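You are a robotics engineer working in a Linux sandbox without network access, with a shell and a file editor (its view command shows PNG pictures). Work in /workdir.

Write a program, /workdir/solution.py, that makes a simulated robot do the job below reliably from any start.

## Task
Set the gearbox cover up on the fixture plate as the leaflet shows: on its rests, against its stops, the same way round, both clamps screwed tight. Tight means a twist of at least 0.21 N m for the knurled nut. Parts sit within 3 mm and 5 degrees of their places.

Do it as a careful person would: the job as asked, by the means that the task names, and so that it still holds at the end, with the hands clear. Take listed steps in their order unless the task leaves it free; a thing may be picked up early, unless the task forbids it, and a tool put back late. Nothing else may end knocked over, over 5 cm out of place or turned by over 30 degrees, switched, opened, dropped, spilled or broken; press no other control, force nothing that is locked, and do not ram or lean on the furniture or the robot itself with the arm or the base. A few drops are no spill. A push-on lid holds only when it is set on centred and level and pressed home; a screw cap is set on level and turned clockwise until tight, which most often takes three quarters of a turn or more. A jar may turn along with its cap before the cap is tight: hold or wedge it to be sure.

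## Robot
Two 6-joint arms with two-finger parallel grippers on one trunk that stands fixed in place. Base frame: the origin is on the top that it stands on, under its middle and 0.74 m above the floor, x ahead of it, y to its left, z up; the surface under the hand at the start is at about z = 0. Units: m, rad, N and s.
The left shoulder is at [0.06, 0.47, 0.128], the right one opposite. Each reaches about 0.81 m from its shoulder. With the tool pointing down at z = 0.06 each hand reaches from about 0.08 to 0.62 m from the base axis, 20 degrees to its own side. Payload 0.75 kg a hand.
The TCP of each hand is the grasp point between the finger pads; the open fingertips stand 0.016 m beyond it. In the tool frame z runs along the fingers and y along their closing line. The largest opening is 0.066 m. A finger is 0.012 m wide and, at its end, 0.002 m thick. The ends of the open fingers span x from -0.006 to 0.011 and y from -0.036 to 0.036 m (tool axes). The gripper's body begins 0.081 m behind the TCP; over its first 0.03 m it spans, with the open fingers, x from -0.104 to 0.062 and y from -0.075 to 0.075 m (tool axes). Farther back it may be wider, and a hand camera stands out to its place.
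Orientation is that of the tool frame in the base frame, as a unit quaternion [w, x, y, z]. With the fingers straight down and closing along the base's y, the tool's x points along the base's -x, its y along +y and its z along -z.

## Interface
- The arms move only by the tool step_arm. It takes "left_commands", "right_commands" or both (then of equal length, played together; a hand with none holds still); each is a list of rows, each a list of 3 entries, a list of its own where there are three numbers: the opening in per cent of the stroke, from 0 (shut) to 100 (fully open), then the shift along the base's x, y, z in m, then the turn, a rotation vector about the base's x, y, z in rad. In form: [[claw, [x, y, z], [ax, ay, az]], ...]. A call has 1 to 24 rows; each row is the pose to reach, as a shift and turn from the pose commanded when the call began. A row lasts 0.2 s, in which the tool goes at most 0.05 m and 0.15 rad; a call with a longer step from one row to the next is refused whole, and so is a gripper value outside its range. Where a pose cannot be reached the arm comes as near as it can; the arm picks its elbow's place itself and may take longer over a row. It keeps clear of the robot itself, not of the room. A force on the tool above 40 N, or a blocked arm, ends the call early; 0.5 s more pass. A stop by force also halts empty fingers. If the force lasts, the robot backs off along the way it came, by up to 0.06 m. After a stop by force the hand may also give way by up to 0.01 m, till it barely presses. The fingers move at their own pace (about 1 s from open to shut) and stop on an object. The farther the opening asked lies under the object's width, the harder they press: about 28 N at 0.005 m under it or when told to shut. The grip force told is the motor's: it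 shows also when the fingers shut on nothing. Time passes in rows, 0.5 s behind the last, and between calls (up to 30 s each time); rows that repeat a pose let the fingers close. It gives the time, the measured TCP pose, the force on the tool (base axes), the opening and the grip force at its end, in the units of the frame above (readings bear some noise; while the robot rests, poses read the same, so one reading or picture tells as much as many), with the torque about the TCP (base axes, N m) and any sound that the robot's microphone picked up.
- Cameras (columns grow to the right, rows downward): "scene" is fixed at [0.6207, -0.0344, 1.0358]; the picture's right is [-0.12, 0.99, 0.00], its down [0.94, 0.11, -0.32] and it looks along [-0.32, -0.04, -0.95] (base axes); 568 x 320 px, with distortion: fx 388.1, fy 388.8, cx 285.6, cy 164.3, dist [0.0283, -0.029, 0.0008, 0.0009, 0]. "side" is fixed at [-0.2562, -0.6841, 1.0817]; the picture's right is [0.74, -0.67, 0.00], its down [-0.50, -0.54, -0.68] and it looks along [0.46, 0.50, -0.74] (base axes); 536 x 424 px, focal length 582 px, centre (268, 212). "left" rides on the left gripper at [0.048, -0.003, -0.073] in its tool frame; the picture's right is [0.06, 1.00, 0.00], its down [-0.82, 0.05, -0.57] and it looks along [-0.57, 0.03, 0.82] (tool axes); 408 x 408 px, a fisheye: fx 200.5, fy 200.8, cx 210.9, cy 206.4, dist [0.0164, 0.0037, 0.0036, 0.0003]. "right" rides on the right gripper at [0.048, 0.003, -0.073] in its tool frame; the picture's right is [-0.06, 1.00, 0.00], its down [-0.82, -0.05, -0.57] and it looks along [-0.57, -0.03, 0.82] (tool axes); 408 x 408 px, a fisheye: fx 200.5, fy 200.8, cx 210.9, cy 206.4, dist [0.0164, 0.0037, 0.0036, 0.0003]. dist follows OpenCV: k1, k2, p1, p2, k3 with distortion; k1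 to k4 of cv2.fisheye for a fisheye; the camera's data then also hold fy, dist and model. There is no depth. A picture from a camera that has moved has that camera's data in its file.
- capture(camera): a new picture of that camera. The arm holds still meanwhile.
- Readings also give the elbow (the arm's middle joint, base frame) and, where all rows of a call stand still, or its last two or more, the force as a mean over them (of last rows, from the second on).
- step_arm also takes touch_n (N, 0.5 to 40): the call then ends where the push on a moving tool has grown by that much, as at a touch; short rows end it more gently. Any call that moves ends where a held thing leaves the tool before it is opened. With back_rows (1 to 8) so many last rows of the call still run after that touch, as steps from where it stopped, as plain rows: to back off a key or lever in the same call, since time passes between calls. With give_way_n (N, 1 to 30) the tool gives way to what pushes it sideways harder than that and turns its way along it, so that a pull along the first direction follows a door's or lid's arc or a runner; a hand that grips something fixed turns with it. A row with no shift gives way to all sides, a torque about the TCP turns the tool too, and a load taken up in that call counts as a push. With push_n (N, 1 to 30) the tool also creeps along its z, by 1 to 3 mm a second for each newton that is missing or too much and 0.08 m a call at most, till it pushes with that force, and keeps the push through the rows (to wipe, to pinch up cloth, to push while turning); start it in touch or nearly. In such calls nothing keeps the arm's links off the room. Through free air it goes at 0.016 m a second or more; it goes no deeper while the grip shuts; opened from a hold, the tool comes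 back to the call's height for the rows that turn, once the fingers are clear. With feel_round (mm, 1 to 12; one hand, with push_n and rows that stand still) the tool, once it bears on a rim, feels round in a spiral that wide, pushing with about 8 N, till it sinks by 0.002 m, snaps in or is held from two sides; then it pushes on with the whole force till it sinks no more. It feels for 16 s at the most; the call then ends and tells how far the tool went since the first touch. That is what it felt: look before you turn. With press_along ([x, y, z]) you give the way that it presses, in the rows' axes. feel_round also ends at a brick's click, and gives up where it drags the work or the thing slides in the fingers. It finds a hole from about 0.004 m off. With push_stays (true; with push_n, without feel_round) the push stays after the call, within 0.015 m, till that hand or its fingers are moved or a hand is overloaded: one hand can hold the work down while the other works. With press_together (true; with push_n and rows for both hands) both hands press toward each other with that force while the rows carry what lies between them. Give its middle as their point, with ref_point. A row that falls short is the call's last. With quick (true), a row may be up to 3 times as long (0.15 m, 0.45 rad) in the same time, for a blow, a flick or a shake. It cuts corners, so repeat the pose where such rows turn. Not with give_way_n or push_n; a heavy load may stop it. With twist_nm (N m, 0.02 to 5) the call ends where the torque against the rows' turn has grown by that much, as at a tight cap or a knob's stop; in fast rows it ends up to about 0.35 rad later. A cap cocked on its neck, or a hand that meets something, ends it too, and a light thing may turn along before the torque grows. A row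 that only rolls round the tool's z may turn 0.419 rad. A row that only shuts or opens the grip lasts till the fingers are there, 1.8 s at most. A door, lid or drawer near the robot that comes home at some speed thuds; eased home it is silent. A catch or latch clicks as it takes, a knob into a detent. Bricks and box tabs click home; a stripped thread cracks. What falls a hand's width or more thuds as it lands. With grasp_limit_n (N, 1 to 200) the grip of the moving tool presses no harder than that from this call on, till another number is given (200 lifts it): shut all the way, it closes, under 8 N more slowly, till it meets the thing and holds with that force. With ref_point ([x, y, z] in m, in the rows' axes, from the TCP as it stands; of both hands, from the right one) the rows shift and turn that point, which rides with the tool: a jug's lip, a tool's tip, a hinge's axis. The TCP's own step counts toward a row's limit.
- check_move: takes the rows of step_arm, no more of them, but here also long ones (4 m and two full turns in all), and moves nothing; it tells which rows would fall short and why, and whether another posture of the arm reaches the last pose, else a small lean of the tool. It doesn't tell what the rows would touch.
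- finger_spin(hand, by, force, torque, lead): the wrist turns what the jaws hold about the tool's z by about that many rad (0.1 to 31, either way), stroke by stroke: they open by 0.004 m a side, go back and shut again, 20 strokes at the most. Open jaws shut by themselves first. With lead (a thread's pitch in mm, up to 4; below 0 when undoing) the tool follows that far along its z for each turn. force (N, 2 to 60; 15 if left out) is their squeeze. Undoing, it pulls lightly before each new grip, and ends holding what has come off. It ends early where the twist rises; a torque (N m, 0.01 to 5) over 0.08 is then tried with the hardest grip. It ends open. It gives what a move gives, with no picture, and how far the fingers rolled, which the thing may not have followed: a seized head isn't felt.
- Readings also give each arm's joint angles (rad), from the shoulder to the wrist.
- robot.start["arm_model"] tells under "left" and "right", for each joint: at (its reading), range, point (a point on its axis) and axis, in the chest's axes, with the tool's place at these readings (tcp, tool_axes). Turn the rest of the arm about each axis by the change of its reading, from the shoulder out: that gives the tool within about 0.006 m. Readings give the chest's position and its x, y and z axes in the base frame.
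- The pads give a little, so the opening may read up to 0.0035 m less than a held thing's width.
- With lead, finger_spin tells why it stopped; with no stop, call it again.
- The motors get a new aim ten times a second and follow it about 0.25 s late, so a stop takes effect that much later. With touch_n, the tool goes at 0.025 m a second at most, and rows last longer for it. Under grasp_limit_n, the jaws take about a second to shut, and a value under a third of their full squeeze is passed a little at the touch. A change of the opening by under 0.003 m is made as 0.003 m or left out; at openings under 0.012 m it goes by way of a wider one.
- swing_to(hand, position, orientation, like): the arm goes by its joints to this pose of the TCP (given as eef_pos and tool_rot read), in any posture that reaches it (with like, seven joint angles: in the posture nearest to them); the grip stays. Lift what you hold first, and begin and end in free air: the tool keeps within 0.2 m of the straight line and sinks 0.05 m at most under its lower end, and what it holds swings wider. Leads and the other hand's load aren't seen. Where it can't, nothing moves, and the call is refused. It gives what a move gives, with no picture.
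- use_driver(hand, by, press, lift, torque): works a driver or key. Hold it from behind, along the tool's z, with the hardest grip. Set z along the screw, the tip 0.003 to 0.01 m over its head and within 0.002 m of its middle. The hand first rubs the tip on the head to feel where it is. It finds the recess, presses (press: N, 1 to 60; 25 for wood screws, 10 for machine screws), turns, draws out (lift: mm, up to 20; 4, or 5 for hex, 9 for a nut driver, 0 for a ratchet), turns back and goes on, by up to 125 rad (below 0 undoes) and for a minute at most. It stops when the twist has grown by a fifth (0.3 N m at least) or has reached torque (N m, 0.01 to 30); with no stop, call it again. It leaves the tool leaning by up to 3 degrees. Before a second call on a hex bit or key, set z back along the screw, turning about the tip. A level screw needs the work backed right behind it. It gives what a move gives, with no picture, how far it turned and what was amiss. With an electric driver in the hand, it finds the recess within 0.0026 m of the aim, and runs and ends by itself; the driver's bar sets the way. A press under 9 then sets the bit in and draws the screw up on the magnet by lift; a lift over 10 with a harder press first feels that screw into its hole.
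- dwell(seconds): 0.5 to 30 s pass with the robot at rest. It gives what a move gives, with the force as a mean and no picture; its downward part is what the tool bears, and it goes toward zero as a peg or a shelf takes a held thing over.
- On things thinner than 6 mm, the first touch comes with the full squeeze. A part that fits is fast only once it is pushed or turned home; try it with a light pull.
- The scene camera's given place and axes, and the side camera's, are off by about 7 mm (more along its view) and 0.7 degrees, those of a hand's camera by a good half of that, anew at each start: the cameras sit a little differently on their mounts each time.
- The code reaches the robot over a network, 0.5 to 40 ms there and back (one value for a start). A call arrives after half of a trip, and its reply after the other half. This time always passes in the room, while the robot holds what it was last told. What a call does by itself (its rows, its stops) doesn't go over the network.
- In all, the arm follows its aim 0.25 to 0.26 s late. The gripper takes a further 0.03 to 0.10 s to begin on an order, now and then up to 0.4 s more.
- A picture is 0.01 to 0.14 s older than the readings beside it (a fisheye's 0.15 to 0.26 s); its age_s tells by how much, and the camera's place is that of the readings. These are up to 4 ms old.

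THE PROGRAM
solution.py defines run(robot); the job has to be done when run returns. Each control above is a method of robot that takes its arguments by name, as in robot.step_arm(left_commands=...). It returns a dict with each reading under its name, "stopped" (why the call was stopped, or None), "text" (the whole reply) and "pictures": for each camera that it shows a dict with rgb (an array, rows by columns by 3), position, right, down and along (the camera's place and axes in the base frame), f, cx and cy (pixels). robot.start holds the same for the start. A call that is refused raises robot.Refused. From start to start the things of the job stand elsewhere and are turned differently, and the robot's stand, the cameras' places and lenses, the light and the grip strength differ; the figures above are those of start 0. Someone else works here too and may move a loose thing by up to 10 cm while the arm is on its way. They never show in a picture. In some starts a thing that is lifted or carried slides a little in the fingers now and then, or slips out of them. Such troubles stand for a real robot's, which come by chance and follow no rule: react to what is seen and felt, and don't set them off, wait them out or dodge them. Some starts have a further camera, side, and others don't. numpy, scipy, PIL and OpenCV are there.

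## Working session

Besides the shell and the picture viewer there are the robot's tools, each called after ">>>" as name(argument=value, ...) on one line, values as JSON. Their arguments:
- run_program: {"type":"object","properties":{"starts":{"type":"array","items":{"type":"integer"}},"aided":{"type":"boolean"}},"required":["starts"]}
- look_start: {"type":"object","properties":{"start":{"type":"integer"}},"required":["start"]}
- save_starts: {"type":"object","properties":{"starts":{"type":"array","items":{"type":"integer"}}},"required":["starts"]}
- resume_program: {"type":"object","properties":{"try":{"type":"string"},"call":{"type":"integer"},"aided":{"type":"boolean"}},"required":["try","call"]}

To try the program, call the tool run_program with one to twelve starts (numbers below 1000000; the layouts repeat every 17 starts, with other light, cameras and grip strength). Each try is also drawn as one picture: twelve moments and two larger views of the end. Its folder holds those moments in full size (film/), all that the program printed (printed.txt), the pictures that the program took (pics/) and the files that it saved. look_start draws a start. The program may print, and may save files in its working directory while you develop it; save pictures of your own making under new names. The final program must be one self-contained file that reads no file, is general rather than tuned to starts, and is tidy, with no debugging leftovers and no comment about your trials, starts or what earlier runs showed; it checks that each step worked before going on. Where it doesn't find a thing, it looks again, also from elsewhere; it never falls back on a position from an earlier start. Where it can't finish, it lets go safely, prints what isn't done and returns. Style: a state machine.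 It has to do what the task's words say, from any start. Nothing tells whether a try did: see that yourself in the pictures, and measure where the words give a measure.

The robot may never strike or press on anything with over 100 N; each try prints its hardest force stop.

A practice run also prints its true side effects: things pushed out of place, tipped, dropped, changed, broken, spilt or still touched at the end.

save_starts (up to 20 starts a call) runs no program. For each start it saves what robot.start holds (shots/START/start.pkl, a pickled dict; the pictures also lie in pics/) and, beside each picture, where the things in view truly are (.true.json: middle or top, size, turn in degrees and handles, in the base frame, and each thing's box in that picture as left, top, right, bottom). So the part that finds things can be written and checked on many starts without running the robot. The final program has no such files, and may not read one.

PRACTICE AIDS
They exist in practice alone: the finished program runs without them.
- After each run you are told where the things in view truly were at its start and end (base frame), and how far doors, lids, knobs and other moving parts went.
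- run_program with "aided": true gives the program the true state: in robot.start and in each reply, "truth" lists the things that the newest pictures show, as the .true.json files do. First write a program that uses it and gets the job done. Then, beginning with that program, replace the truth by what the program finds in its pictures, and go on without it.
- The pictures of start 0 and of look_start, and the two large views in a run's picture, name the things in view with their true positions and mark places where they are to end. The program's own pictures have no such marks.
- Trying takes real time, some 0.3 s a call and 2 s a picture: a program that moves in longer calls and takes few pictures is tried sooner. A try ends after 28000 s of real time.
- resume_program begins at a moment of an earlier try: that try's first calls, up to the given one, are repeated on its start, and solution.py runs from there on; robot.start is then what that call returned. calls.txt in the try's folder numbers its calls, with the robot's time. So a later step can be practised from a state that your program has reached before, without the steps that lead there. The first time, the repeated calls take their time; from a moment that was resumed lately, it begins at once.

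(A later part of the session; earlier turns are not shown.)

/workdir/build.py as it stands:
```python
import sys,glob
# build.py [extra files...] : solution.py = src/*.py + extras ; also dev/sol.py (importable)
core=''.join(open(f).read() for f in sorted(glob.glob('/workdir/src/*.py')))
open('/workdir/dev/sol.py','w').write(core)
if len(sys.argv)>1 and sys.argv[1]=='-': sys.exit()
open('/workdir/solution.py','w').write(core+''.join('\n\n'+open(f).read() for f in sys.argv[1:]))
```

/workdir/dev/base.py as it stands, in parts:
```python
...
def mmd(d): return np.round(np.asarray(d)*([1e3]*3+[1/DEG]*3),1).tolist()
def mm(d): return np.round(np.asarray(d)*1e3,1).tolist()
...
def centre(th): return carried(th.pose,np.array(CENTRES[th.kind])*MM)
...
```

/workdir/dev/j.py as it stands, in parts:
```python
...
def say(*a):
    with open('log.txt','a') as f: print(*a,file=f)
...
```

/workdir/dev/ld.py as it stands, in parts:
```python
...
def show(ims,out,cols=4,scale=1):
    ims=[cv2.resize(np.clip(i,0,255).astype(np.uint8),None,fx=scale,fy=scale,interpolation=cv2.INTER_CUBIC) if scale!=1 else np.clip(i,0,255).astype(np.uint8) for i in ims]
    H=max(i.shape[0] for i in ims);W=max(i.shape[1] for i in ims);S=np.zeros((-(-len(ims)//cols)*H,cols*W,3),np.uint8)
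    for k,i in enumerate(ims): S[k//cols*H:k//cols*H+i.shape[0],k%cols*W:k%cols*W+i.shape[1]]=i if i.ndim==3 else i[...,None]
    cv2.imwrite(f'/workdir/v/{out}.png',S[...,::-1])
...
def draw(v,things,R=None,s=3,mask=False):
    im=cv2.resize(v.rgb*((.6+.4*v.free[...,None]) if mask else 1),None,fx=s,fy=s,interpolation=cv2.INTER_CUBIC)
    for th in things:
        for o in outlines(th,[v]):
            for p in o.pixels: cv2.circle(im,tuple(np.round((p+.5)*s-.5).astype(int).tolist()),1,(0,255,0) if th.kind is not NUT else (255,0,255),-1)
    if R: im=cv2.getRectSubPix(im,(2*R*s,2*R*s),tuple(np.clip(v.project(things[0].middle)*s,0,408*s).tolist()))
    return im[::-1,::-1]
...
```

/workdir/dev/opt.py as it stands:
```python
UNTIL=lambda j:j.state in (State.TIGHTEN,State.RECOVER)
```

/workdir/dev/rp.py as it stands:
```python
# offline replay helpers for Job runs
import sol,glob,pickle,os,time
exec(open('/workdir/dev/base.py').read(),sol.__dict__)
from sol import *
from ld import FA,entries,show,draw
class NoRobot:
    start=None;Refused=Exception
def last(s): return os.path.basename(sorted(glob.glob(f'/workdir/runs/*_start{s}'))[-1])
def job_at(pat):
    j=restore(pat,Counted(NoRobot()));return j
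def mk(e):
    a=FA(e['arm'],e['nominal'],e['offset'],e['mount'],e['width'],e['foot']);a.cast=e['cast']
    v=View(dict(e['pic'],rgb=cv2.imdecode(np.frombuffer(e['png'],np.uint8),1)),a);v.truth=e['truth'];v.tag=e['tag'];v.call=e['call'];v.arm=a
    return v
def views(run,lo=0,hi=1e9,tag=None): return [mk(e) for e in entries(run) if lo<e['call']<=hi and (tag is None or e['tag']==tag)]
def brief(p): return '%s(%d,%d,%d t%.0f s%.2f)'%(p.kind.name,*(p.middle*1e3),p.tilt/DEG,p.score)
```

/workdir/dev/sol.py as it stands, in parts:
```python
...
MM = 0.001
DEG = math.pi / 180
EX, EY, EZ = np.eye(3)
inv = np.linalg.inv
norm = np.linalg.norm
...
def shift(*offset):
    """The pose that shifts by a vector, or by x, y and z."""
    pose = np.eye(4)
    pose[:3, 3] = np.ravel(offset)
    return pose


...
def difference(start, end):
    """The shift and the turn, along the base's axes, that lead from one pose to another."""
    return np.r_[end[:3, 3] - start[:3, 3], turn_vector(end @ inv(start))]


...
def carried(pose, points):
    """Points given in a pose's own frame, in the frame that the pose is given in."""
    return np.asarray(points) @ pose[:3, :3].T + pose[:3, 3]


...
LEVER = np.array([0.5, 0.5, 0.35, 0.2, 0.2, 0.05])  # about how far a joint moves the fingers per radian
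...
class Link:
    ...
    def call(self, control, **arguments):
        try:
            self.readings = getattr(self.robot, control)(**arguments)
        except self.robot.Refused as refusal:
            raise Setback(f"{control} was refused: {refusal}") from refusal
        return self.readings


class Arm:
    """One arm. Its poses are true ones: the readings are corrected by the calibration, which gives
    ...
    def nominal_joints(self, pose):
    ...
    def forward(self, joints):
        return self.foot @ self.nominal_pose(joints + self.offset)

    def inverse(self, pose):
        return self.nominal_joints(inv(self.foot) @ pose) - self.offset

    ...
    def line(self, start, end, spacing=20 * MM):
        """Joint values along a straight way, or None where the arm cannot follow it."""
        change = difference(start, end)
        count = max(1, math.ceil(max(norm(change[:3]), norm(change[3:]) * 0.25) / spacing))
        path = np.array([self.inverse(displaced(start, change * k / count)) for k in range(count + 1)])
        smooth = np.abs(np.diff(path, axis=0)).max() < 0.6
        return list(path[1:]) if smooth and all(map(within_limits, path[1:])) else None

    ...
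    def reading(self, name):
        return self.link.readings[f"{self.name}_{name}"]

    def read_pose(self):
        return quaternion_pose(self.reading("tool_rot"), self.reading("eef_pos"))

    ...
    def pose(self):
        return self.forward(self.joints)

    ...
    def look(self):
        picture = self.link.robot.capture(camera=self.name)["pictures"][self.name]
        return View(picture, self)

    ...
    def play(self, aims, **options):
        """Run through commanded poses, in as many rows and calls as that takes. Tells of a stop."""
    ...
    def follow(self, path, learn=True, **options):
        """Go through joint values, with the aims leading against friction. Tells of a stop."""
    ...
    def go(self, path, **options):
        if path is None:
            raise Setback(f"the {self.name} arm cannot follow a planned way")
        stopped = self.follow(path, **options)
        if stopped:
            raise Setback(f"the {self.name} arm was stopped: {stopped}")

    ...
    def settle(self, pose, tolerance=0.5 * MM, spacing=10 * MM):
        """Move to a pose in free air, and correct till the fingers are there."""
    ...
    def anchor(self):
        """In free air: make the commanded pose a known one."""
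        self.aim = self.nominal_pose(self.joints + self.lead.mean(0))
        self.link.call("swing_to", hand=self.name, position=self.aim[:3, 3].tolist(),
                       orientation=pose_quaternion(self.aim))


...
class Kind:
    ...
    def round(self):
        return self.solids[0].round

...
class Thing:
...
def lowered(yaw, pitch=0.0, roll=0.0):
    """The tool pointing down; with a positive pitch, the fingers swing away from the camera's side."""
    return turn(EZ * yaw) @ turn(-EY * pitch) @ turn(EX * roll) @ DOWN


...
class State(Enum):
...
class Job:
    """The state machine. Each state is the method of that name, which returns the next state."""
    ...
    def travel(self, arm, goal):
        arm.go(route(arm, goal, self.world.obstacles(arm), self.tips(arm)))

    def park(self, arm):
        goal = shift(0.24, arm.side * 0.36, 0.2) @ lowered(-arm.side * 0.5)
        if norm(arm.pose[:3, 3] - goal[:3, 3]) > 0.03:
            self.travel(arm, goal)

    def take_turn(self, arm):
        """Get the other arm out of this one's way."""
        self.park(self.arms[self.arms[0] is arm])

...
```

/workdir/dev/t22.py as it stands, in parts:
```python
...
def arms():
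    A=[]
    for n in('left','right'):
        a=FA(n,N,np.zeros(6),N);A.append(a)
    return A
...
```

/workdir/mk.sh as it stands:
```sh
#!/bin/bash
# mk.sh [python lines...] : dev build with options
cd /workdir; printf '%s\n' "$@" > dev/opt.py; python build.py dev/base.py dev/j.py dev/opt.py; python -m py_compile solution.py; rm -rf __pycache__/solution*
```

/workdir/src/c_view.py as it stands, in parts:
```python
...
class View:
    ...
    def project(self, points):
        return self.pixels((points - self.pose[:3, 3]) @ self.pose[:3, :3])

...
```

```bash
cd /workdir; cat runs/013_start7/log.txt; echo; cat runs/013_start1/log.txt; cat dev/ld.py
```

```text
#0 CALIBRATE 4s cpu t=102 [-1.8, 0.3, 0.0, 0.0, 0.0, 0.7]
#49 SURVEY 25s cpu t=162 cover(419,145,21 t0 s0.59) clamp(381,-274,58 t0 s0.81) clamp(381,-354,58 t0 s0.72) stop(332,26,38 t0 s0.87) stop(305,218,38 t0 s0.80) stop(407,258,37 t0 s0.78) rest(301,184,30 t0 s0.73) rest(367,240,30 t0 s0.65) rest(274,144,30 t0 s0.59) nut(383,-419,21 t0 s0.62) nut(173,146,26 t58 s0.42)
#74 CHOOSE 0s cpu t=162 rest at C3 <- rest(301,184,30 t0 s0.73) L30>L30 site 1.0
#74 INSPECT 6s cpu t=207 rest at C3 <- rest(301,184,30 t0 s0.80) L30>L30 site 1.0 err[1.7, 0.3, 0.6] t0/0
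    #84+1 grip left 30 -> 29.9 
    #85+2 settle [0.4, 1.1, 0.3, 0.1, -0.1, 0.3]
    #87+1 settle [0.0, -0.6, -0.6, -0.0, -0.1, 0.2]
    #88+1 grip left 0 -> 14.5 
#82 PICK 0s cpu t=226 
    #91 in hand [0.9, -0.5, 12.4] change [0.4, -0.5, 0.4, -0.2, -0.2, 0.1] err[1.0, -0.6, 0.2] t0/1
#90 CARRY 0s cpu t=226 rest at C3 <- rest(301,184,30 t0 s0.80) L30>L30 site 0.5
    #93 in hand [-0.4, 0.4, 14.1] change [-1.4, 0.9, 1.7, -0.2, -0.1, 0.0] err[-1.7, 0.3, -1.3] t1/1
    #93+5 settle [0.4, 0.6, -0.1, -0.1, -0.4, 0.0]
    #98+1 lower aim 3 at [-0.3, -1.3, 7.6, -0.5, 0.1, -0.1] F [3.9, -3.4, 13.1]
    #99+5 settle [-1.5, 0.2, -0.0, 0.2, 0.2, -0.2]
    #104+1 lower aim 3 at [-0.5, -1.4, 7.0, -0.5, -0.3, -0.1] F [-0.6, 1.7, 8.9]
    #105+4 settle [-0.1, -0.2, 0.9, -0.1, 0.1, 0.0]
    #109+1 lower aim 3 at [-1.1, 0.7, 7.1, -0.1, 0.0, -0.0] F [0.3, 3.9, 7.6]
    #110+5 settle [-1.8, 0.5, -1.2, 0.1, 0.2, -0.3]
    #115+1 lower aim 3 at [1.0, -1.9, 8.3, -0.9, -0.1, 0.3] F [5.1, -5.9, 9.5]
    #116+2 settle [-0.3, -0.1, 0.4, -0.1, 0.2, 0.0]
    #118+1 lower aim 3 at [-0.5, -0.6, 7.0, -0.3, -0.2, -0.2] F [3.9, -1.4, 10.0]
    #119+1 settle [-0.2, -0.6, 0.6, -0.2, -0.1, -0.2]
    #120+1 lower aim 3 at [1.1, -1.6, 8.2, -0.8, 0.1, 0.3] F [3.8, -5.1, 9.1]
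    #121+3 settle [0.1, 0.0, 0.5, -0.0, 0.0, -0.2]
    #124+1 lower aim 3 at [0.1, -0.5, 8.1, -0.7, 0.1, 0.3] F [-1.9, 1.7, 4.5]
    #125+2 settle [-0.2, 0.0, -1.0, 0.2, 0.1, -0.1]
    #127+1 lower aim 3 at [0.2, 1.2, 6.7, -0.2, 0.4, -0.0] F [1.9, 1.0, 12.0]
    #128+2 settle [-0.3, 0.3, -0.1, -0.3, 0.1, 0.3]
    #130+1 lower aim 3 at [1.2, -1.2, 8.3, -0.7, 0.2, 0.1] F [4.7, -6.8, 12.7]
    #131+4 settle [-0.1, 0.1, -0.7, -0.0, -0.1, -0.2]
    #135+1 lower aim 3 at [0.3, -0.9, 6.9, -0.7, -0.1, -0.0] F [-3.0, 5.7, 6.1]
    #136+4 settle [-0.7, -0.1, 0.1, 0.2, -0.0, -0.1]
    #140+1 lower aim 3 at [-0.3, -3.0, 8.3, -0.8, -0.1, -0.0] F [3.4, -2.5, 10.5]
    #141+5 settle [-0.6, 0.1, -0.6, 0.1, 0.2, -0.1]
    #146+1 lower aim 3 at [0.6, -0.4, 8.3, -0.3, -0.1, 0.1] F [-2.3, 2.8, 5.4]
    #147+5 settle [0.3, 0.2, 1.8, -0.1, -0.3, -0.2]
    #152+1 lower aim 3 at [-0.5, -0.6, 7.9, -0.3, -0.1, -0.4] F [-1.0, 4.6, 7.2]
    #153+3 settle [0.1, 0.1, -0.8, -0.0, 0.1, 0.0]
    #156+1 lower aim 3 at [-0.2, -1.0, 8.5, -0.5, -0.4, -0.3] F [-0.1, 1.3, 4.9]
#91 PUT SETBACK 0s cpu t=305 

#0 CALIBRATE 4s cpu t=109 [2.2, 2.5, 0.0, 0.0, 0.0, 0.4]
#51 SURVEY 27s cpu t=164 cover(473,196,20 t0 s0.62) clamp(433,-224,57 t0 s0.74) clamp(433,-304,57 t0 s0.71) stop(342,238,37 t0 s0.79) stop(459,-27,37 t0 s0.66) stop(404,312,38 t0 s0.58) rest(328,165,30 t0 s0.75) rest(327,195,30 t0 s0.67) rest(376,214,21 t96 s0.54) nut(396,-373,21 t0 s0.81) nut(325,-315,21 t0 s0.76)
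#75 CHOOSE 2s cpu t=164 rest at C3 <- rest(328,165,30 t0 s0.75) L0>L0 site 0.1
#75 INSPECT 5s cpu t=213 rest at C3 <- rest(328,165,30 t0 s0.83) L0>L0 site 0.1 err[0.8, 0.2, 0.4] t0/0
    #85+1 grip left 30 -> 30.0 
    #86+1 settle [0.1, -0.9, -0.3, -0.0, 0.1, -0.2]
    #87+3 settle [-0.1, -0.2, 0.6, -0.2, -0.1, -0.1]
    #90+1 grip left 0 -> 14.5 
#83 PICK 0s cpu t=232 
    #93 in hand [0.7, 0.6, 12.1] change [-1.0, 0.6, -0.2, -0.1, 0.0, -0.0] err[1.8, -0.1, 0.3] t0/0
#92 CARRY 0s cpu t=232 rest at C3 <- rest(328,165,30 t0 s0.83) L0>L0 site 0.1
    #95 in hand [1.8, 0.6, 11.8] change [1.0, -0.0, -0.3, -0.0, 0.0, 0.0] err[-0.6, 0.3, 3.5] t1/0
    #95+5 settle [-0.1, -0.9, 0.1, 0.1, 0.0, 0.0]
    #100+1 lower aim 3 at [-0.5, -0.2, 4.8, -0.2, -0.1, -0.3] F [1.7, -2.2, 4.6]
    #101+1 lower aim -4 at [-0.6, -0.3, 2.8, -0.3, -0.1, -0.4] F [0.6, -1.9, 12.4]
    #103+1 grip left 30 -> 30.4 
#93 PUT 0s cpu t=248 
    #105+1 grip left 66 -> 65.3 
    #107 in place True 0.54 [0.6, -0.0, 0.0] tilt 0.5 
#105 CHECK 0s cpu t=249 
#107 CHOOSE 2s cpu t=249 rest at C7 <- rest(328,195,30 t0 s0.77) L30>L30 site 1.9
#107 INSPECT 5s cpu t=266 rest at C7 <- rest(328,194,30 t0 s0.71) L30>L30 site 1.9 err[0.8, 0.0, -0.3] t0/0
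    #116+1 grip left 30 -> 30.4 
    #117+2 settle [-0.4, 0.7, -1.1, 0.1, -0.0, -0.1]
    #119+1 settle [0.2, 0.5, -0.1, 0.2, 0.1, 0.0]
    #120+1 grip left 0 -> 14.5 
#114 PICK 0s cpu t=285 
    #123 in hand [0.7, 0.4, 11.3] change [-0.2, 0.4, -0.2, -0.1, -0.1, 0.0] err[1.2, -0.4, 0.2] t0/0
#122 CARRY 0s cpu t=285 rest at C7 <- rest(328,194,30 t0 s0.71) L30>L30 site 1.9
    #126 in hand [1.0, 2.0, 11.5] change [0.3, 1.6, 0.2, -0.0, 0.1, -0.1] err[-0.2, -2.9, -0.0] t1/1
    #126+5 settle [7.3, 2.1, 3.2, -0.3, -0.5, 0.6]
    #131+1 lower aim 3 at [-1.8, -3.5, 9.1, -0.8, -0.5, -0.5] F [-0.4, -8.9, 16.2]
    #132+5 settle [3.0, 3.2, 3.5, 0.4, -0.0, 0.1]
    #137+1 lower aim 3 at [-2.5, -3.8, 9.3, -0.1, -0.4, -0.9] F [-6.2, -9.3, 14.2]
    #138+5 settle [1.9, 1.0, 3.0, 0.2, -0.3, 0.1]
    #143+1 lower aim 3 at [0.3, -1.4, 7.8, -0.4, -0.7, -0.2] F [-6.8, -6.0, 8.5]
    #144+5 settle [0.5, -0.9, 0.3, -0.5, 0.1, -0.2]
    #149+1 lower aim 3 at [2.5, 0.3, 8.5, -0.1, -0.6, -0.2] F [-1.7, -16.6, 14.2]
    #150+5 settle [0.7, -2.8, 1.3, -0.9, 0.1, 0.1]
    #155+1 lower aim 3 at [4.9, 2.1, 6.0, -0.2, -0.1, 0.3] F [-7.0, 7.1, 2.7]
    #156+1 lower aim -4 at [2.0, 1.5, 4.2, 0.2, -0.6, -0.3] F [-1.0, 1.1, 10.9]
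#123 PUT SETBACK 0s cpu t=329 
from sol import *
import pickle,glob,time,os
np.set_printoptions(precision=2,suppress=True,linewidth=170)
NAMES={'rest button':REST,'stop post':STOP,'cast gearbox cover':COVER,'heel clamp':CLAMP,'knurled nut':NUT}
def mmd(d): return np.round(np.asarray(d)*([1e3]*3+[1/DEG]*3),1).tolist()
def mm(d): return np.round(np.asarray(d)*1e3,1).tolist()
class FA(Arm):
    width=0
    def __init__(s,name,nominal,offset,mount,width=STROKE,foot=np.eye(4)):
        s.foot=foot;s.cast=np.zeros(2,np.float32)
        s.name=name;s.side=1 if name=='left' else -1;s.shoulder=SHOULDER*[1,s.side,1];s.nominal_mount=nominal;s.offset=offset;s.mount=mount;s.width=width
def entries(run):
    out=[]
    with open(f'/workdir/runs/{run}/views.pkl','rb') as f:
        while True:
            try: out.append(pickle.load(f))
            except EOFError: break
    return out
def mkview(e,cal=None):
    o,m,ft=(e["offset"],e["mount"],e.get("foot",np.eye(4))) if cal is None else (tuple(cal[e["arm"]])+(np.eye(4),))[:3]
    a=FA(e['arm'],e['nominal'],o,m,e["width"],ft)
    v=View(dict(e['pic'],rgb=cv2.imdecode(np.frombuffer(e['png'],np.uint8),1)),a);v.truth=e['truth'];v.tag=e['tag'];v.arm=a
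    return v
def cal(run): return pickle.load(open(f'/workdir/runs/{run}/cal.pkl','rb'))
def true_plate(T):
    t=[t for t in T if t['name']=='fixture plate'][0]
    return shift(*t['centre'][:2],PLATE_TOP)@turn(EZ*t['yaw']*DEG)
def runs(*pats): return [os.path.basename(r) for p in pats for r in sorted(glob.glob(f'/workdir/runs/{p}_start*'),key=lambda r:int(r.split('start')[1]))]
def show(ims,out,cols=4,scale=1):
    ims=[cv2.resize(np.clip(i,0,255).astype(np.uint8),None,fx=scale,fy=scale,interpolation=cv2.INTER_CUBIC) if scale!=1 else np.clip(i,0,255).astype(np.uint8) for i in ims]
    H=max(i.shape[0] for i in ims);W=max(i.shape[1] for i in ims);S=np.zeros((-(-len(ims)//cols)*H,cols*W,3),np.uint8)
    for k,i in enumerate(ims): S[k//cols*H:k//cols*H+i.shape[0],k%cols*W:k%cols*W+i.shape[1]]=i if i.ndim==3 else i[...,None]
    cv2.imwrite(f'/workdir/v/{out}.png',S[...,::-1])
def true_part(t):
    k=NAMES[t['name']]; c={REST:(0,0,3),STOP:(0,0,11),COVER:(0,0,13),CLAMP:(0,-2,21),NUT:(0,0,7.5)}[k]
    return Thing(k,shift(t['centre'])@turn(EZ*t['yaw']*DEG)@turn(EX*t['tilt']*DEG)@shift(-np.array(c)*MM))
def centre(th): return carried(th.pose,np.array({REST:(0,0,3),STOP:(0,0,11),COVER:(0,0,13),CLAMP:(0,-2,21),NUT:(0,0,7.5)}[th.kind])*MM)
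def draw(v,things,R=None,s=3,mask=False):
    im=cv2.resize(v.rgb*((.6+.4*v.free[...,None]) if mask else 1),None,fx=s,fy=s,interpolation=cv2.INTER_CUBIC)
    for th in things:
        for o in outlines(th,[v]):
            for p in o.pixels: cv2.circle(im,tuple(np.round((p+.5)*s-.5).astype(int).tolist()),1,(0,255,0) if th.kind is not NUT else (255,0,255),-1)
    if R: im=cv2.getRectSubPix(im,(2*R*s,2*R*s),tuple(np.clip(v.project(things[0].middle)*s,0,408*s).tolist()))
    return im[::-1,::-1]
def views_of(r,CAL=None):
    V=[];E=entries(r);W=true_plate(cal(r)['truth']);cast={}
    for e in E:
        v=mkview(e,CAL and CAL[r])
        if e['arm'] not in cast and v.shows(W[:3,3]).all() and e['tag']=='cal' and find_plate(v):
            p=carried(find_plate(v).pose,HOLES+[.009,0,0]);cast[e['arm']]=np.median(sample(v.tint,v.project(p))[v.shows(p)],0)
        V.append(v)
    for v in V: v.tint-=cast[v.arm.name]-v.arm.cast
    return V
```

View /workdir/runs/013_start7/film.png

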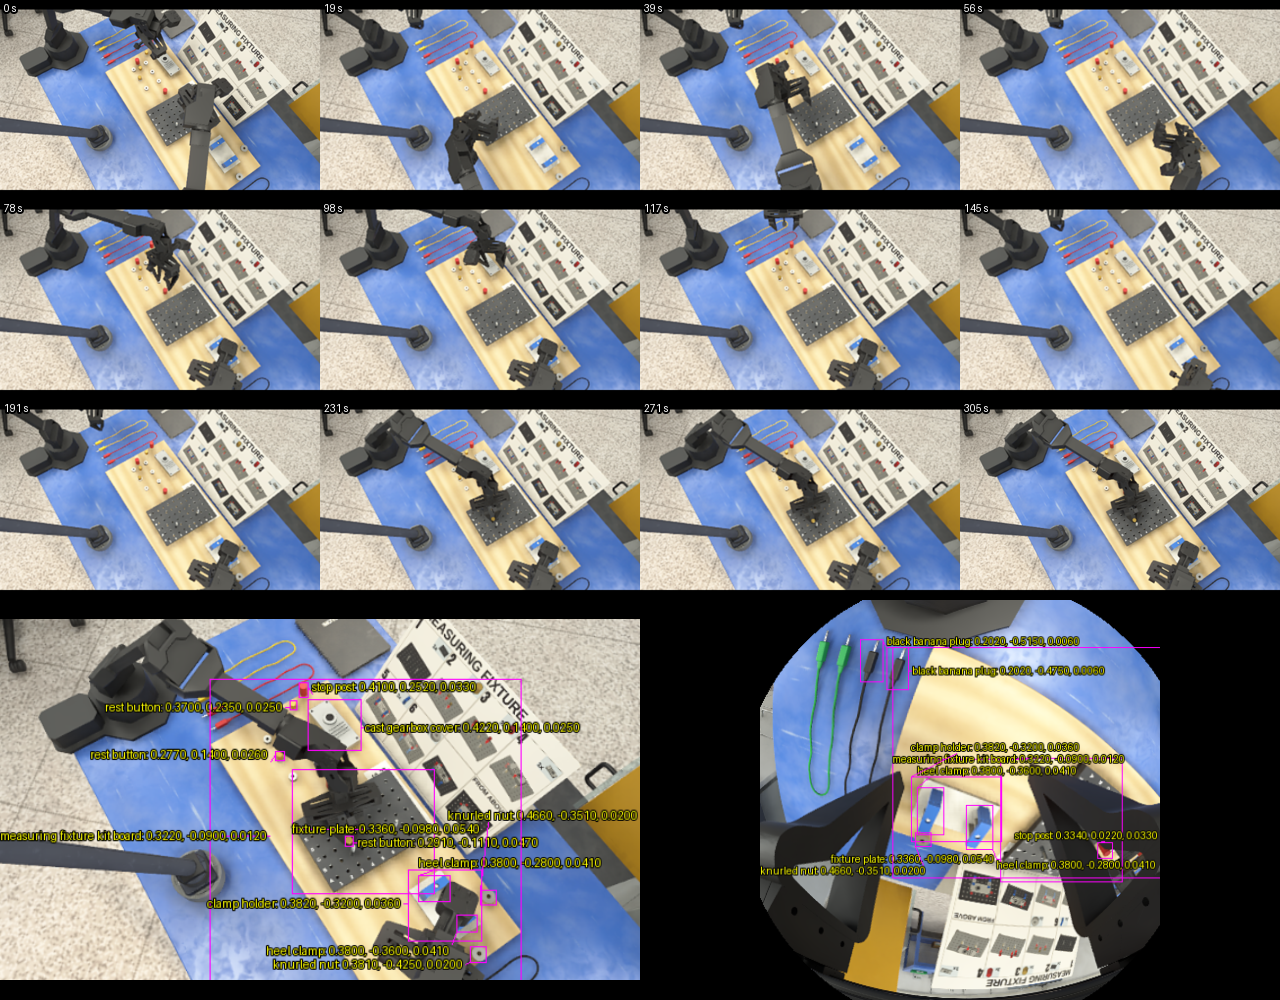

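```bash
cd /workdir/dev; python ../build.py -; cat > t24.py <<'E'
from rp import *
ims=[]
for run,cps in (('013_start7',['cp_0090_CARRY','cp_0091_PUT','cp_0157_RECOVER']),('013_start1',['cp_0092_CARRY','cp_0093_PUT','cp_0105_CHECK','cp_0122_CARRY','cp_0123_PUT','cp_0157_RECOVER'])):
    V=[v for v in views(run) if v.tag in('CARRY','PUT')]
    for v in V:
        cp=[c for c in cps if int(c[3:7])>=v.call][0]
        j=job_at(run+'/'+cp+'.pkl')
        if j.load is None: continue
        th=Thing(j.load.kind,v.tool@inv(j.load.grasp.pose))
        T=[t for t in v.truth if t['name']=='rest button']
        t=min(T,key=lambda t:norm(carried(j.frame,t['centre'])-centre(th)))
        print(run,v.call,'est',mm(carried(inv(v.tool),centre(th))),'true',mm(carried(inv(v.tool)@j.frame,t['centre'])),t['tilt'])
        ims.append(draw(v,[th],50,4)); ims.append(cv2.getRectSubPix(cv2.resize(v.rgb,None,fx=4,fy=4,interpolation=cv2.INTER_CUBIC),(400,400),tuple((v.project(th.middle)*4).tolist()))[::-1,::-1])
show(ims,'a',4)
E
python t24.py
```

```text
013_start7 91 est [-1.6, -0.5, 16.7] true [-0.9, -1.3, 17.8] 1
013_start7 93 est [-2.9, 0.5, 18.4] true [-1.9, -0.4, 17.8] 1
013_start1 93 est [0.8, 0.6, 17.1] true [1.0, -0.2, 17.2] 0
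013_start1 123 est [-1.8, 0.4, 15.7] true [-1.3, 0.2, 16.2] 0
013_start1 126 est [-1.5, 2.0, 15.9] true [-0.7, 0.7, 15.8] 1
```

View /workdir/v/a.png

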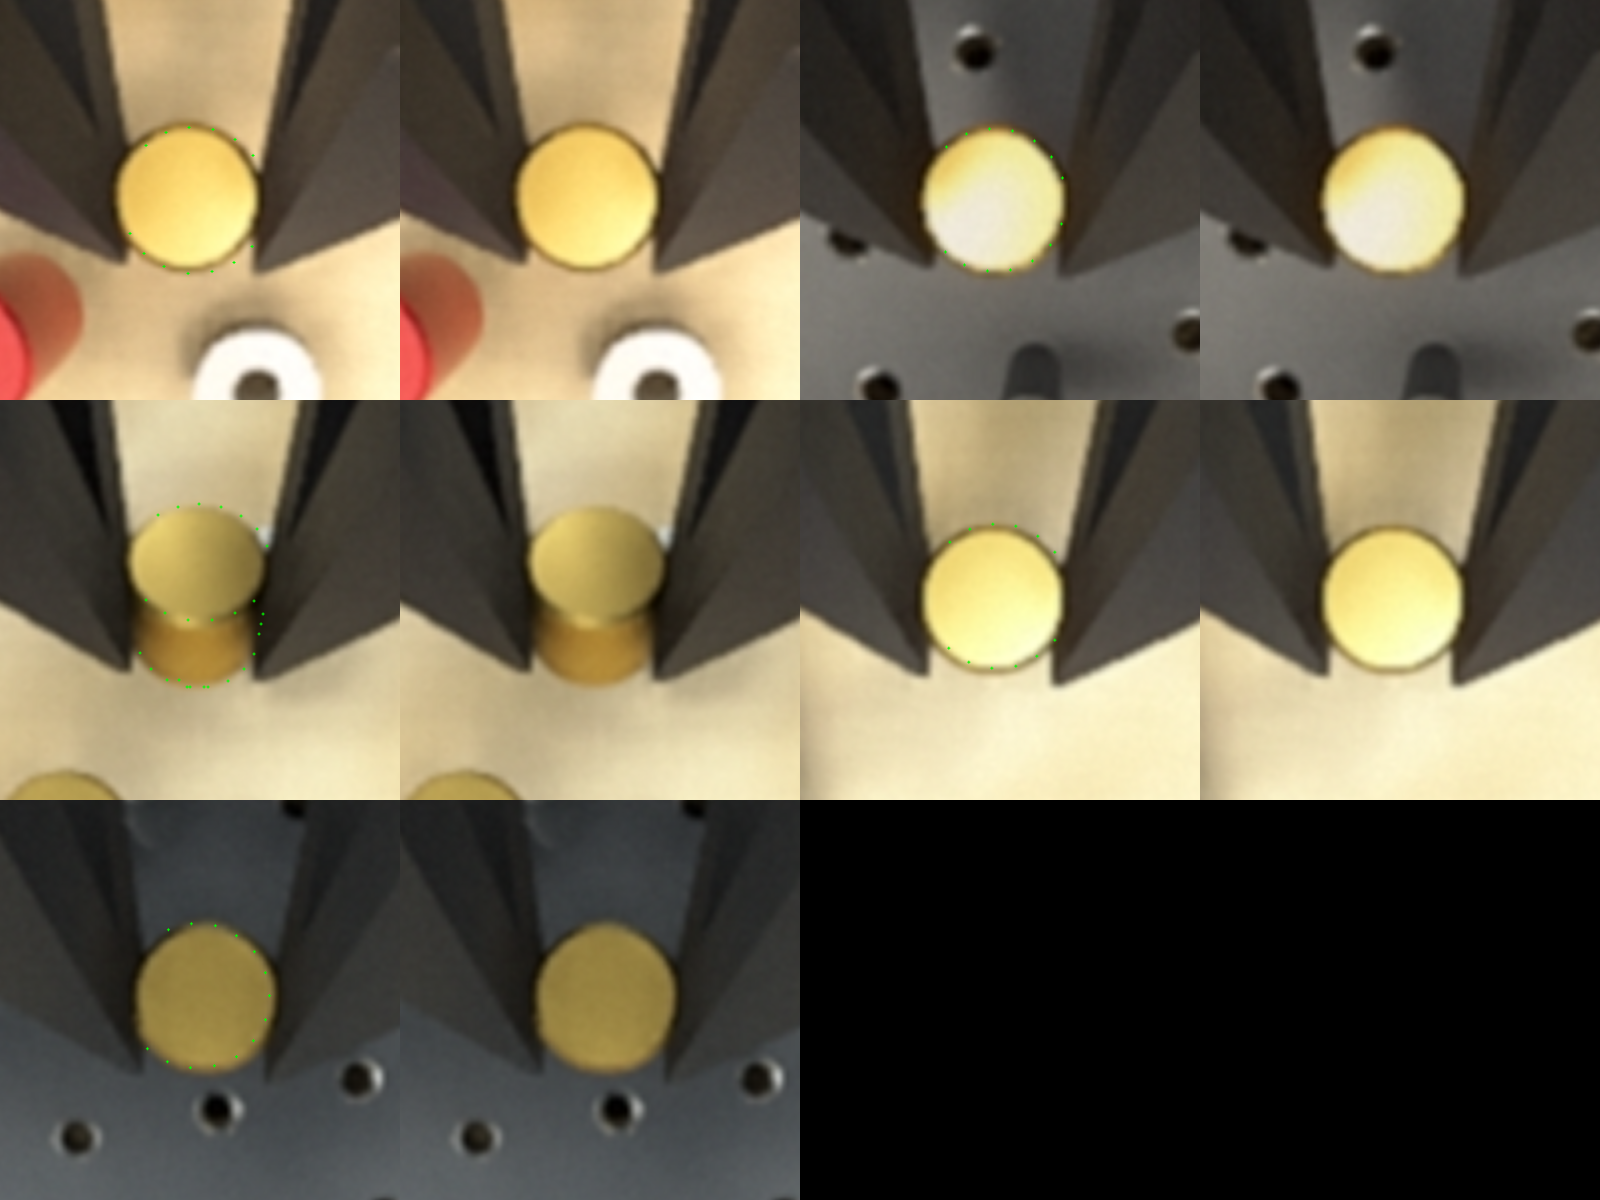

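```bash
cd /workdir; cat > dev/e1.py <<'E'
def _put(self):
    load, target, put = self.load, self.way.target, self.way.put
    arm=load.arm; self.take_turn(arm)
    place = put.tool @ inv(put.grasp.pose)
    self.travel(arm, shift(EZ * (26 * MM)) @ place @ load.grasp.pose)
    seat = place @ load.grasp.pose
    for off in ((0,0),(3,0),(0,3),(-3,0),(0,-3),(2,2)):
        arm.settle(shift(off[0]*MM,off[1]*MM,13*MM)@seat)
        t=self.link.readings['clock']
        say('start',mmd(difference(seat,arm.pose)))
        down=(inv(arm.foot)[:3,:3]@-EZ).tolist()
        r=self.link.call('step_arm',left_commands=[[0,[0,0,0],[0,0,0]]]*3,push_n=8,feel_round=5,press_along=[0,0,-1])
        say(off,'%.1fs'%(r['clock']-t),mmd(difference(seat,arm.pose)),r['stopped'],arm.reading('contact_force'),'|',r['text'][:400].replace('\n',' '))
        arm.look(); say('   true',[ (t['name'],t['centre'],t['tilt'],t['yaw']) for t in TRUTH if t['name'] in('rest button','fixture plate') and t['centre'][1]<0])
        arm.aim=arm.read_pose()
        arm.play([shift(EZ*h*MM)@arm.aim for h in (8,16,24,32,36,36)])
        say('   lifted',mmd(difference(seat,arm.pose)))
        arm.anchor()
    return State.DONE
Job.put=_put
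E
./mk.sh "RESUME='013_start7/cp_0091_PUT.pkl'" "exec(open('/workdir/dev/e1.py').read())"
```

```text
(no output)
```

>>> resume_program(try="013_start7", call=91, aided=true)

```text
start 7: the program ran to its end; ended at 340 s after 54 calls; force stops 0; side effects: fixture rest0 is still touched; picture: runs/014_start7/film.png
truly, at the start (base frame, m): fixture plate middle [0.336, -0.098, 0.054], turned -2.0 degrees; rest button middle [0.304, 0.18, 0.025], turned 178.0 degrees; rest button middle [0.277, 0.14, 0.026], turned -90.0 degrees; rest button middle [0.37, 0.235, 0.025], turned 48.0 degrees; stop post middle [0.334, 0.022, 0.033], turned 61.0 degrees; stop post middle [0.41, 0.252, 0.033], turned 25.0 degrees; stop post middle [0.309, 0.213, 0.033], turned 105.0 degrees; cast gearbox cover middle [0.422, 0.14, 0.025], turned 93.0 degrees; heel clamp middle [0.38, -0.28, 0.041], turned -90.0 degrees; heel clamp middle [0.38, -0.36, 0.041], turned -90.0 degrees; knurled nut middle [0.381, -0.425, 0.02], turned 8.0 degrees; knurled nut middle [0.466, -0.351, 0.02], turned 97.0 degrees; measuring fixture kit board middle [0.322, -0.09, 0.012], turned -90.0 degrees; clamp holder middle [0.382, -0.32, 0.036], turned -90.0 degrees; red test lead middle [0.356, 0.315, 0.003]; red banana plug middle [0.202, 0.295, 0.006], turned -90.0 degrees
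truly, at the end (base frame, m): fixture plate middle [0.335, -0.095, 0.054], turned -3.0 degrees; rest button middle [0.284, -0.105, 0.056], turned -64.0 degrees; rest button middle [0.277, 0.14, 0.026], turned -90.0 degrees; rest button middle [0.37, 0.235, 0.025], turned 48.0 degrees; stop post middle [0.334, 0.022, 0.033], turned 61.0 degrees; stop post middle [0.41, 0.252, 0.033], turned 25.0 degrees; stop post middle [0.309, 0.213, 0.033], turned 105.0 degrees; cast gearbox cover middle [0.422, 0.14, 0.025], turned 93.0 degrees; heel clamp middle [0.38, -0.28, 0.041], turned -90.0 degrees; heel clamp middle [0.38, -0.36, 0.041], turned -90.0 degrees; knurled nut middle [0.381, -0.425, 0.02], turned 8.0 degrees; knurled nut middle [0.466, -0.351, 0.02], turned 97.0 degrees; measuring fixture kit board middle [0.322, -0.09, 0.012], turned -90.0 degrees; black banana plug middle [0.202, -0.475, 0.006], turned -90.0 degrees; clamp holder middle [0.382, -0.32, 0.036], turned -90.0 degrees; black banana plug middle [0.202, -0.515, 0.006], turned -90.0 degrees
```

```bash
cd /workdir; cat runs/014_start7/log.txt; grep -A1 feel runs/014_start7/replies.txt | head -4
```

```text
    #92+5 settle [-1.5, -1.2, 2.0, -0.0, -0.1, 0.1]
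start [1.5, 1.2, 11.0, 0.0, 0.1, -0.1]
(0, 0) 8.8s [-1.4, 0.8, 1.3, -4.0, -1.8, -0.6] stopped in row 3 (left hand): it sank and bears again, or is held from two sides; the commanded pose is now the measured one [1.1, -1.0, 0.8] | clock: 245.0 left_eef_pos: [0.2962, -0.0956, 0.0627] left_tool_rot: [-0.256, -0.589, 0.742, -0.191] left_contact_force: [1.1, -1.0, 0.8] left_mean force: [3.66, -5.71, 7.62] left_moment: [0.19, -0.04, -0.03] left_width: 0.0145 left_gripper_force: 32.8 left_joint angles: [1.035, 0.698, 0.0, 1.204, 0.613, 0.85, 2.054] left_elbow: [0.1819, 0.265, 0.319] right_eef_pos: [0.2359, -0.3656, 0.2021] right_
   true [('fixture plate', [0.336, -0.098, 0.054], 0, -2.0), ('rest button', [0.285, -0.108, 0.038], 4, -63.0)]
   lifted [-1.8, 2.5, 16.8, -2.4, -0.9, -0.1]
    #101+5 settle [-1.2, -0.1, 2.1, -0.3, 0.1, -0.0]
start [4.2, 0.1, 10.9, 0.3, -0.1, 0.0]
(3, 0) 12.3s [-1.6, 0.5, 0.6, -3.3, -1.9, 0.1] stopped in row 3 (left hand): it sank and bears again, or is held from two sides; the commanded pose is now the measured one [1.6, -0.3, 1.4] | clock: 264.7 left_eef_pos: [0.2957, -0.0959, 0.0617] left_tool_rot: [-0.251, -0.595, 0.74, -0.188] left_contact_force: [1.6, -0.3, 1.4] left_mean force: [3.45, -4.07, 8.9] left_moment: [0.11, -0.03, -0.02] left_width: 0.0145 left_gripper_force: 33.1 left_joint angles: [1.038, 0.7, 0.0, 1.199, 0.593, 0.852, 2.084] left_elbow: [0.181, 0.2641, 0.3189] right_eef_pos: [0.2358, -0.3654, 0.2021] right_to
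   true [('fixture plate', [0.336, -0.098, 0.054], 0, -2.0), ('rest button', [0.285, -0.109, 0.037], 3, -62.0)]
   lifted [-1.1, 2.4, 15.4, -1.5, -1.2, 0.7]
    #110+5 settle [0.5, -1.5, 1.7, -0.2, -0.2, -0.3]
start [-0.5, 4.5, 11.3, 0.2, 0.2, 0.3]
(0, 3) 5.6s [-1.2, 0.4, 0.6, -3.0, -1.2, -1.2] stopped in row 3 (left hand): it sank and bears again, or is held from two sides; the commanded pose is now the measured one [1.8, -2.2, 0.3] | clock: 277.6 left_eef_pos: [0.296, -0.0962, 0.0622] left_tool_rot: [-0.257, -0.587, 0.746, -0.181] left_contact_force: [1.8, -2.2, 0.3] left_mean force: [5.65, -9.01, 5.62] left_moment: [0.18, 0.05, -0.13] left_width: 0.0145 left_gripper_force: 33.7 left_joint angles: [1.031, 0.712, 0.0, 1.176, 0.606, 0.883, 2.059] left_elbow: [0.1839, 0.2631, 0.316] right_eef_pos: [0.2359, -0.3652, 0.2022] right_
   true [('fixture plate', [0.336, -0.098, 0.054], 0, -2.0), ('rest button', [0.285, -0.108, 0.037], 3, -63.0)]
   lifted [-0.4, 2.0, 15.4, -1.2, -0.5, -0.4]
    #119+4 settle [-0.2, 0.2, 0.6, 0.1, 0.1, -0.0]
start [-2.8, -0.2, 12.4, -0.1, -0.1, 0.0]
(-3, 0) 19.2s [-1.3, 0.6, -0.4, -3.6, -1.7, -1.8] None [-4.0, 2.2, 5.7] | clock: 303.0 left_eef_pos: [0.2961, -0.096, 0.0612] left_tool_rot: [-0.257, -0.582, 0.749, -0.187] left_contact_force: [-4.0, 2.2, 5.7] left_mean force: [1.45, -2.35, 8.99] left_moment: [-0.32, -0.17, 0.2] left_width: 0.0145 left_gripper_force: 33.0 left_joint angles: [1.031, 0.71, 0.0, 1.187, 0.616, 0.871, 2.035] left_elbow: [0.1841, 0.2641, 0.3171] right_eef_pos: [0.2358, -0.3651, 0.2023] right_
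   true [('fixture plate', [0.336, -0.098, 0.054], 0, -2.0), ('rest button', [0.285, -0.108, 0.037], 3, -64.0)]
   lifted [-1.8, 5.6, 4.2, -0.8, -0.7, -1.7]
    #127+5 settle [-0.1, -0.9, -0.8, -0.1, -0.2, -0.0]
start [0.1, -2.1, 13.8, 0.1, 0.2, 0.0]
(0, -3) 15.1s [-9.7, -5.2, 9.5, -2.2, -0.6, -0.3] None [7.4, -12.2, 10.6] | clock: 325.6 left_eef_pos: [0.2869, -0.1017, 0.071] left_tool_rot: [-0.256, -0.594, 0.743, -0.172] left_contact_force: [7.4, -12.2, 10.6] left_mean force: [2.44, -2.54, 10.38] left_moment: [-0.1, -0.24, 0.07] left_width: 0.0145 left_gripper_force: 32.9 left_joint angles: [1.052, 0.71, 0.0, 1.143, 0.576, 0.915, 2.131] left_elbow: [0.179, 0.2611, 0.3171] right_eef_pos: [0.2358, -0.3652, 0.2024] righ
   true [('fixture plate', [0.335, -0.095, 0.054], 0, -3.0), ('rest button', [0.277, -0.113, 0.047], 7, -63.0)]
   lifted [-13.4, 3.1, 14.9, 1.2, 0.8, -0.2]
    #136+5 settle [1.5, 0.5, -2.2, 0.2, 0.2, 0.2]
start [0.5, 1.5, 15.2, -0.2, -0.2, -0.2]
(2, 2) 4.8s [-2.4, 1.5, 4.2, -1.4, -0.0, -0.7] stopped in row 3 (left hand): it sank and bears again, or is held from two sides; the commanded pose is now the measured one [0.2, 0.9, 1.6] | clock: 337.9 left_eef_pos: [0.294, -0.0953, 0.0659] left_tool_rot: [-0.257, -0.593, 0.745, -0.164] left_contact_force: [0.2, 0.9, 1.6] left_mean force: [3.43, -6.09, 8.56] left_moment: [-0.01, -0.06, 0.03] left_width: 0.0145 left_gripper_force: 32.8 left_joint angles: [1.033, 0.719, 0.0, 1.141, 0.583, 0.934, 2.108] left_elbow: [0.184, 0.2621, 0.3139] right_eef_pos: [0.2358, -0.3652, 0.2024] right_
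   true [('fixture plate', [0.335, -0.095, 0.054], 0, -3.0), ('rest button', [0.284, -0.106, 0.042], 8, -64.0)]
   lifted [-2.5, 2.9, 18.3, 0.1, 0.9, -0.1]
#91 PUT 0s cpu t=340 
#98 step_arm {'left_commands': '3 rows claw 0 to [0.0, 0.0, 0.0, 0.0, 0.0, 0.0]', 'push_n': 8, 'feel_round': 5, 'press_along': [0, 0, -1]}
   clock: 245.0 | left_eef_pos: [0.2962, -0.0956, 0.0627] | left_tool_rot: [-0.256, -0.589, 0.742, -0.191] | left_contact_force: [1.1, -1.0, 0.8] | left_mean force: [3.66, -5.71, 7.62] | left_moment: [0.19, -0.04, -0.03] | left_width: 0.0145 | left_gripper_force: 32.8 | left_joint angles: [1.035, 0.698, 0.0, 1.204, 0.613, 0.85, 2.054] | left_elbow: [0.1819, 0.265, 0.319] | right_eef_pos: [0.2359, -0.3656, 0.2021] | right_tool_rot: [0.017, -0.224, 0.974, -0.008] | right_contact_force: [1.0, 0.2, 0.5] | right_mean force: [1.4, 0.93, -0.19] | right_moment: [-0.03, 0.13, 0.0] | right_width: 0.066 | right_gripper_force: 0.1 | right_joint angles: [0.56, -0.531, 0.0, 2.152, -0.026, 1.494, 0.11] | right_elbow: [-0.0249, -0.5228, 0.4168] | left joints allow a turn about the tool's z of: [5.061, -0.873] | the left tool went since the first touch: [-0.0051, 0.0041, -0.0096] | chest position: [-0.0002, -0.0001, 0.1281] | chest axes: [[1.0, 0.0, 0.0], [0.0, 1.0, 0.0], [0.0, 0.0, 1.0]] | stopped in row 3 (left hand): it sank and bears again, or is held from two sides; the commanded pose is now the measured one
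--
#107 step_arm {'left_commands': '3 rows claw 0 to [0.0, 0.0, 0.0, 0.0, 0.0, 0.0]', 'push_n': 8, 'feel_round': 5, 'press_along': [0, 0, -1]}
```

```bash
cd /workdir; cat >> dev/j.py <<'E'
_play=Arm.play
def _logged(self,aims,**k):
    q0=self.joints; r=_play(self,aims,**k)
    with open('joints.pkl','ab') as f: pickle.dump(dict(call=CALLS[0],arm=self.name,q0=q0,q=self.joints,aims=[self.nominal_joints(a) for a in aims[-4:]],stopped=r,F=self.reading('contact_force'),M=self.reading('moment'),opt=k,lead=self.lead.copy()),f)
    return r
Arm.play=_logged
E
cat > dev/e2.py <<'E'
def approach(self,pose,n=3):
    goal=self.inverse(pose); change=goal-self.inverse(shift(EZ*8*MM)@pose)
    start=goal-np.where(change>-1e-3,1,-1)*np.maximum(np.abs(change),2.5*MM/LEVER)
    out=[]
    for _ in range(n):
        path=self.line(self.pose,self.forward(start),10*MM)+[start]+list(np.linspace(start,goal,4)[1:])
        l=self.lead.copy(); self.go(path); self.lead=l+(self.lead-l)/0.6
        out.append(mmd(difference(pose,self.pose))[:3])
    return out
def _put(self):
    load, target, put = self.load, self.way.target, self.way.put
    arm=load.arm; self.take_turn(arm)
    place = put.tool @ inv(put.grasp.pose); seat = place @ load.grasp.pose
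    def test(arm,pose):
        self.travel(arm,shift(EZ*15*MM)@pose)
        say(arm.name,'reach %.3f'%norm(pose[:2,3]-arm.shoulder[:2]),arm.inverse(pose),approach(arm,pose))
        o=[]
        for h in (3,6,10):
            arm.follow(arm.line(arm.pose,shift(-EZ*h*MM)@pose,2*MM),learn=False); o.append(mmd(difference(shift(-EZ*h*MM)@pose,arm.pose))[:3])
        say('    on',o,(arm.lead*1e3).round(1).tolist())
    test(arm,shift(EZ*70*MM)@seat)
    test(arm,shift(0.27,0.0,0.1)@lowered(0.5))
    test(arm,shift(0.33,-0.03,0.1)@lowered(-1.5))
    test(arm,shift(0.3,0.2,0.1)@lowered(0))
    self.park(arm); arm=self.arms[1]
    test(arm,shift(0.27,0.0,0.1)@lowered(0.5))
    test(arm,shift(0.37,-0.02,0.1)@lowered(1.5))
    test(arm,shift(0.3,-0.1,0.11)@lowered(0))
    test(arm,shift(0.3,-0.3,0.11)@lowered(0))
    test(arm,shift(0.4,-0.0,0.1)@lowered(0.9,-15*DEG))
    return State.DONE
Job.put=_put
E
./mk.sh "RESUME='013_start7/cp_0091_PUT.pkl'" "exec(open('/workdir/dev/e2.py').read())"
cat dev/lay.py | head -30
```

```text
import json,glob
def things(s):
    out=[]
    for f in sorted(glob.glob(f'/workdir/shots/{s}/pics/*.true.json')):
        for t in json.load(open(f))['things']:
            if not any(t['name']==o['name'] and t['centre']==o['centre'] for o in out): out.append(t)
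    return out
if __name__=='__main__':
  N={'fixture plate':'P','rest button':'r','stop post':'s','cast gearbox cover':'C','heel clamp':'k','knurled nut':'n','measuring fixture kit board':'B'}
  for s in range(17):
    T=things(s);line=f'{s}:'
    for n,c in N.items():
        for t in T:
            if t['name']==n:
                p=t['centre'];line+=f" {c}({p[0]*1e3:.0f},{p[1]*1e3:.0f}"+(f",{p[2]*1e3:.0f}" if c in 'rsn' else '')+(f" y{t['yaw']:.0f}" if c in 'PCk' or t['tilt'] else '')+(f" t{t['tilt']}" if t['tilt'] else '')+')'
    print(line)
```

>>> resume_program(try="013_start7", call=91, aided=true)

```text
start 7: the program crashed; ended at 338 s after 58 calls; force stops 0; side effects: fixture rest0 is still touched; picture: runs/015_start7/film.png
truly, at the start (base frame, m): fixture plate middle [0.336, -0.098, 0.054], turned -2.0 degrees; rest button middle [0.304, 0.18, 0.025], turned 178.0 degrees; rest button middle [0.277, 0.14, 0.026], turned -90.0 degrees; rest button middle [0.37, 0.235, 0.025], turned 48.0 degrees; stop post middle [0.334, 0.022, 0.033], turned 61.0 degrees; stop post middle [0.41, 0.252, 0.033], turned 25.0 degrees; stop post middle [0.309, 0.213, 0.033], turned 105.0 degrees; cast gearbox cover middle [0.422, 0.14, 0.025], turned 93.0 degrees; heel clamp middle [0.38, -0.28, 0.041], turned -90.0 degrees; heel clamp middle [0.38, -0.36, 0.041], turned -90.0 degrees; knurled nut middle [0.381, -0.425, 0.02], turned 8.0 degrees; knurled nut middle [0.466, -0.351, 0.02], turned 97.0 degrees; measuring fixture kit board middle [0.322, -0.09, 0.012], turned -90.0 degrees; clamp holder middle [0.382, -0.32, 0.036], turned -90.0 degrees; red test lead middle [0.356, 0.315, 0.003]; red banana plug middle [0.202, 0.295,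 0.006], turned -90.0 degrees
truly, at the end (base frame, m): fixture plate middle [0.336, -0.098, 0.054], turned -2.0 degrees; rest button middle [0.24, 0.358, 0.187], turned -161.0 degrees; rest button middle [0.277, 0.14, 0.026], turned -90.0 degrees; rest button middle [0.37, 0.235, 0.025], turned 48.0 degrees; stop post middle [0.334, 0.022, 0.033], turned 61.0 degrees; stop post middle [0.41, 0.252, 0.033], turned 25.0 degrees; stop post middle [0.309, 0.213, 0.033], turned 105.0 degrees; cast gearbox cover middle [0.422, 0.14, 0.025], turned 93.0 degrees; heel clamp middle [0.38, -0.28, 0.041], turned -90.0 degrees; heel clamp middle [0.38, -0.36, 0.041], turned -90.0 degrees; knurled nut middle [0.381, -0.425, 0.02], turned 8.0 degrees; knurled nut middle [0.466, -0.351, 0.02], turned 97.0 degrees; clamp holder middle [0.382, -0.32, 0.036], turned -90.0 degrees; yellow banana plug middle [0.202, 0.38, 0.006], turned -90.0 degrees; red banana plug middle [0.202, 0.335, 0.006], turned -90.0 degrees; yellow banana plug middle [0.202, 0.42, 0.006], turned -90.0 degrees
PUT: the right arm cannot follow a planned way
Traceback (most recent call last):
  File "solution.py", line 1846, in run
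    n=CALLS[0]; t=time.process_time(); sb=job.setbacks; job.step(); m=''
                                                        ~~~~~~~~^^
  File "solution.py", line 1413, in step
    self.state = getattr(self, self.state.name.lower())()
                 ~~~~~~~~~~~~~~~~~~~~~~~~~~~~~~~~~~~~~~^^
  File "solution.py", line 1732, in recover
    raise NotImplementedError
NotImplementedError
```

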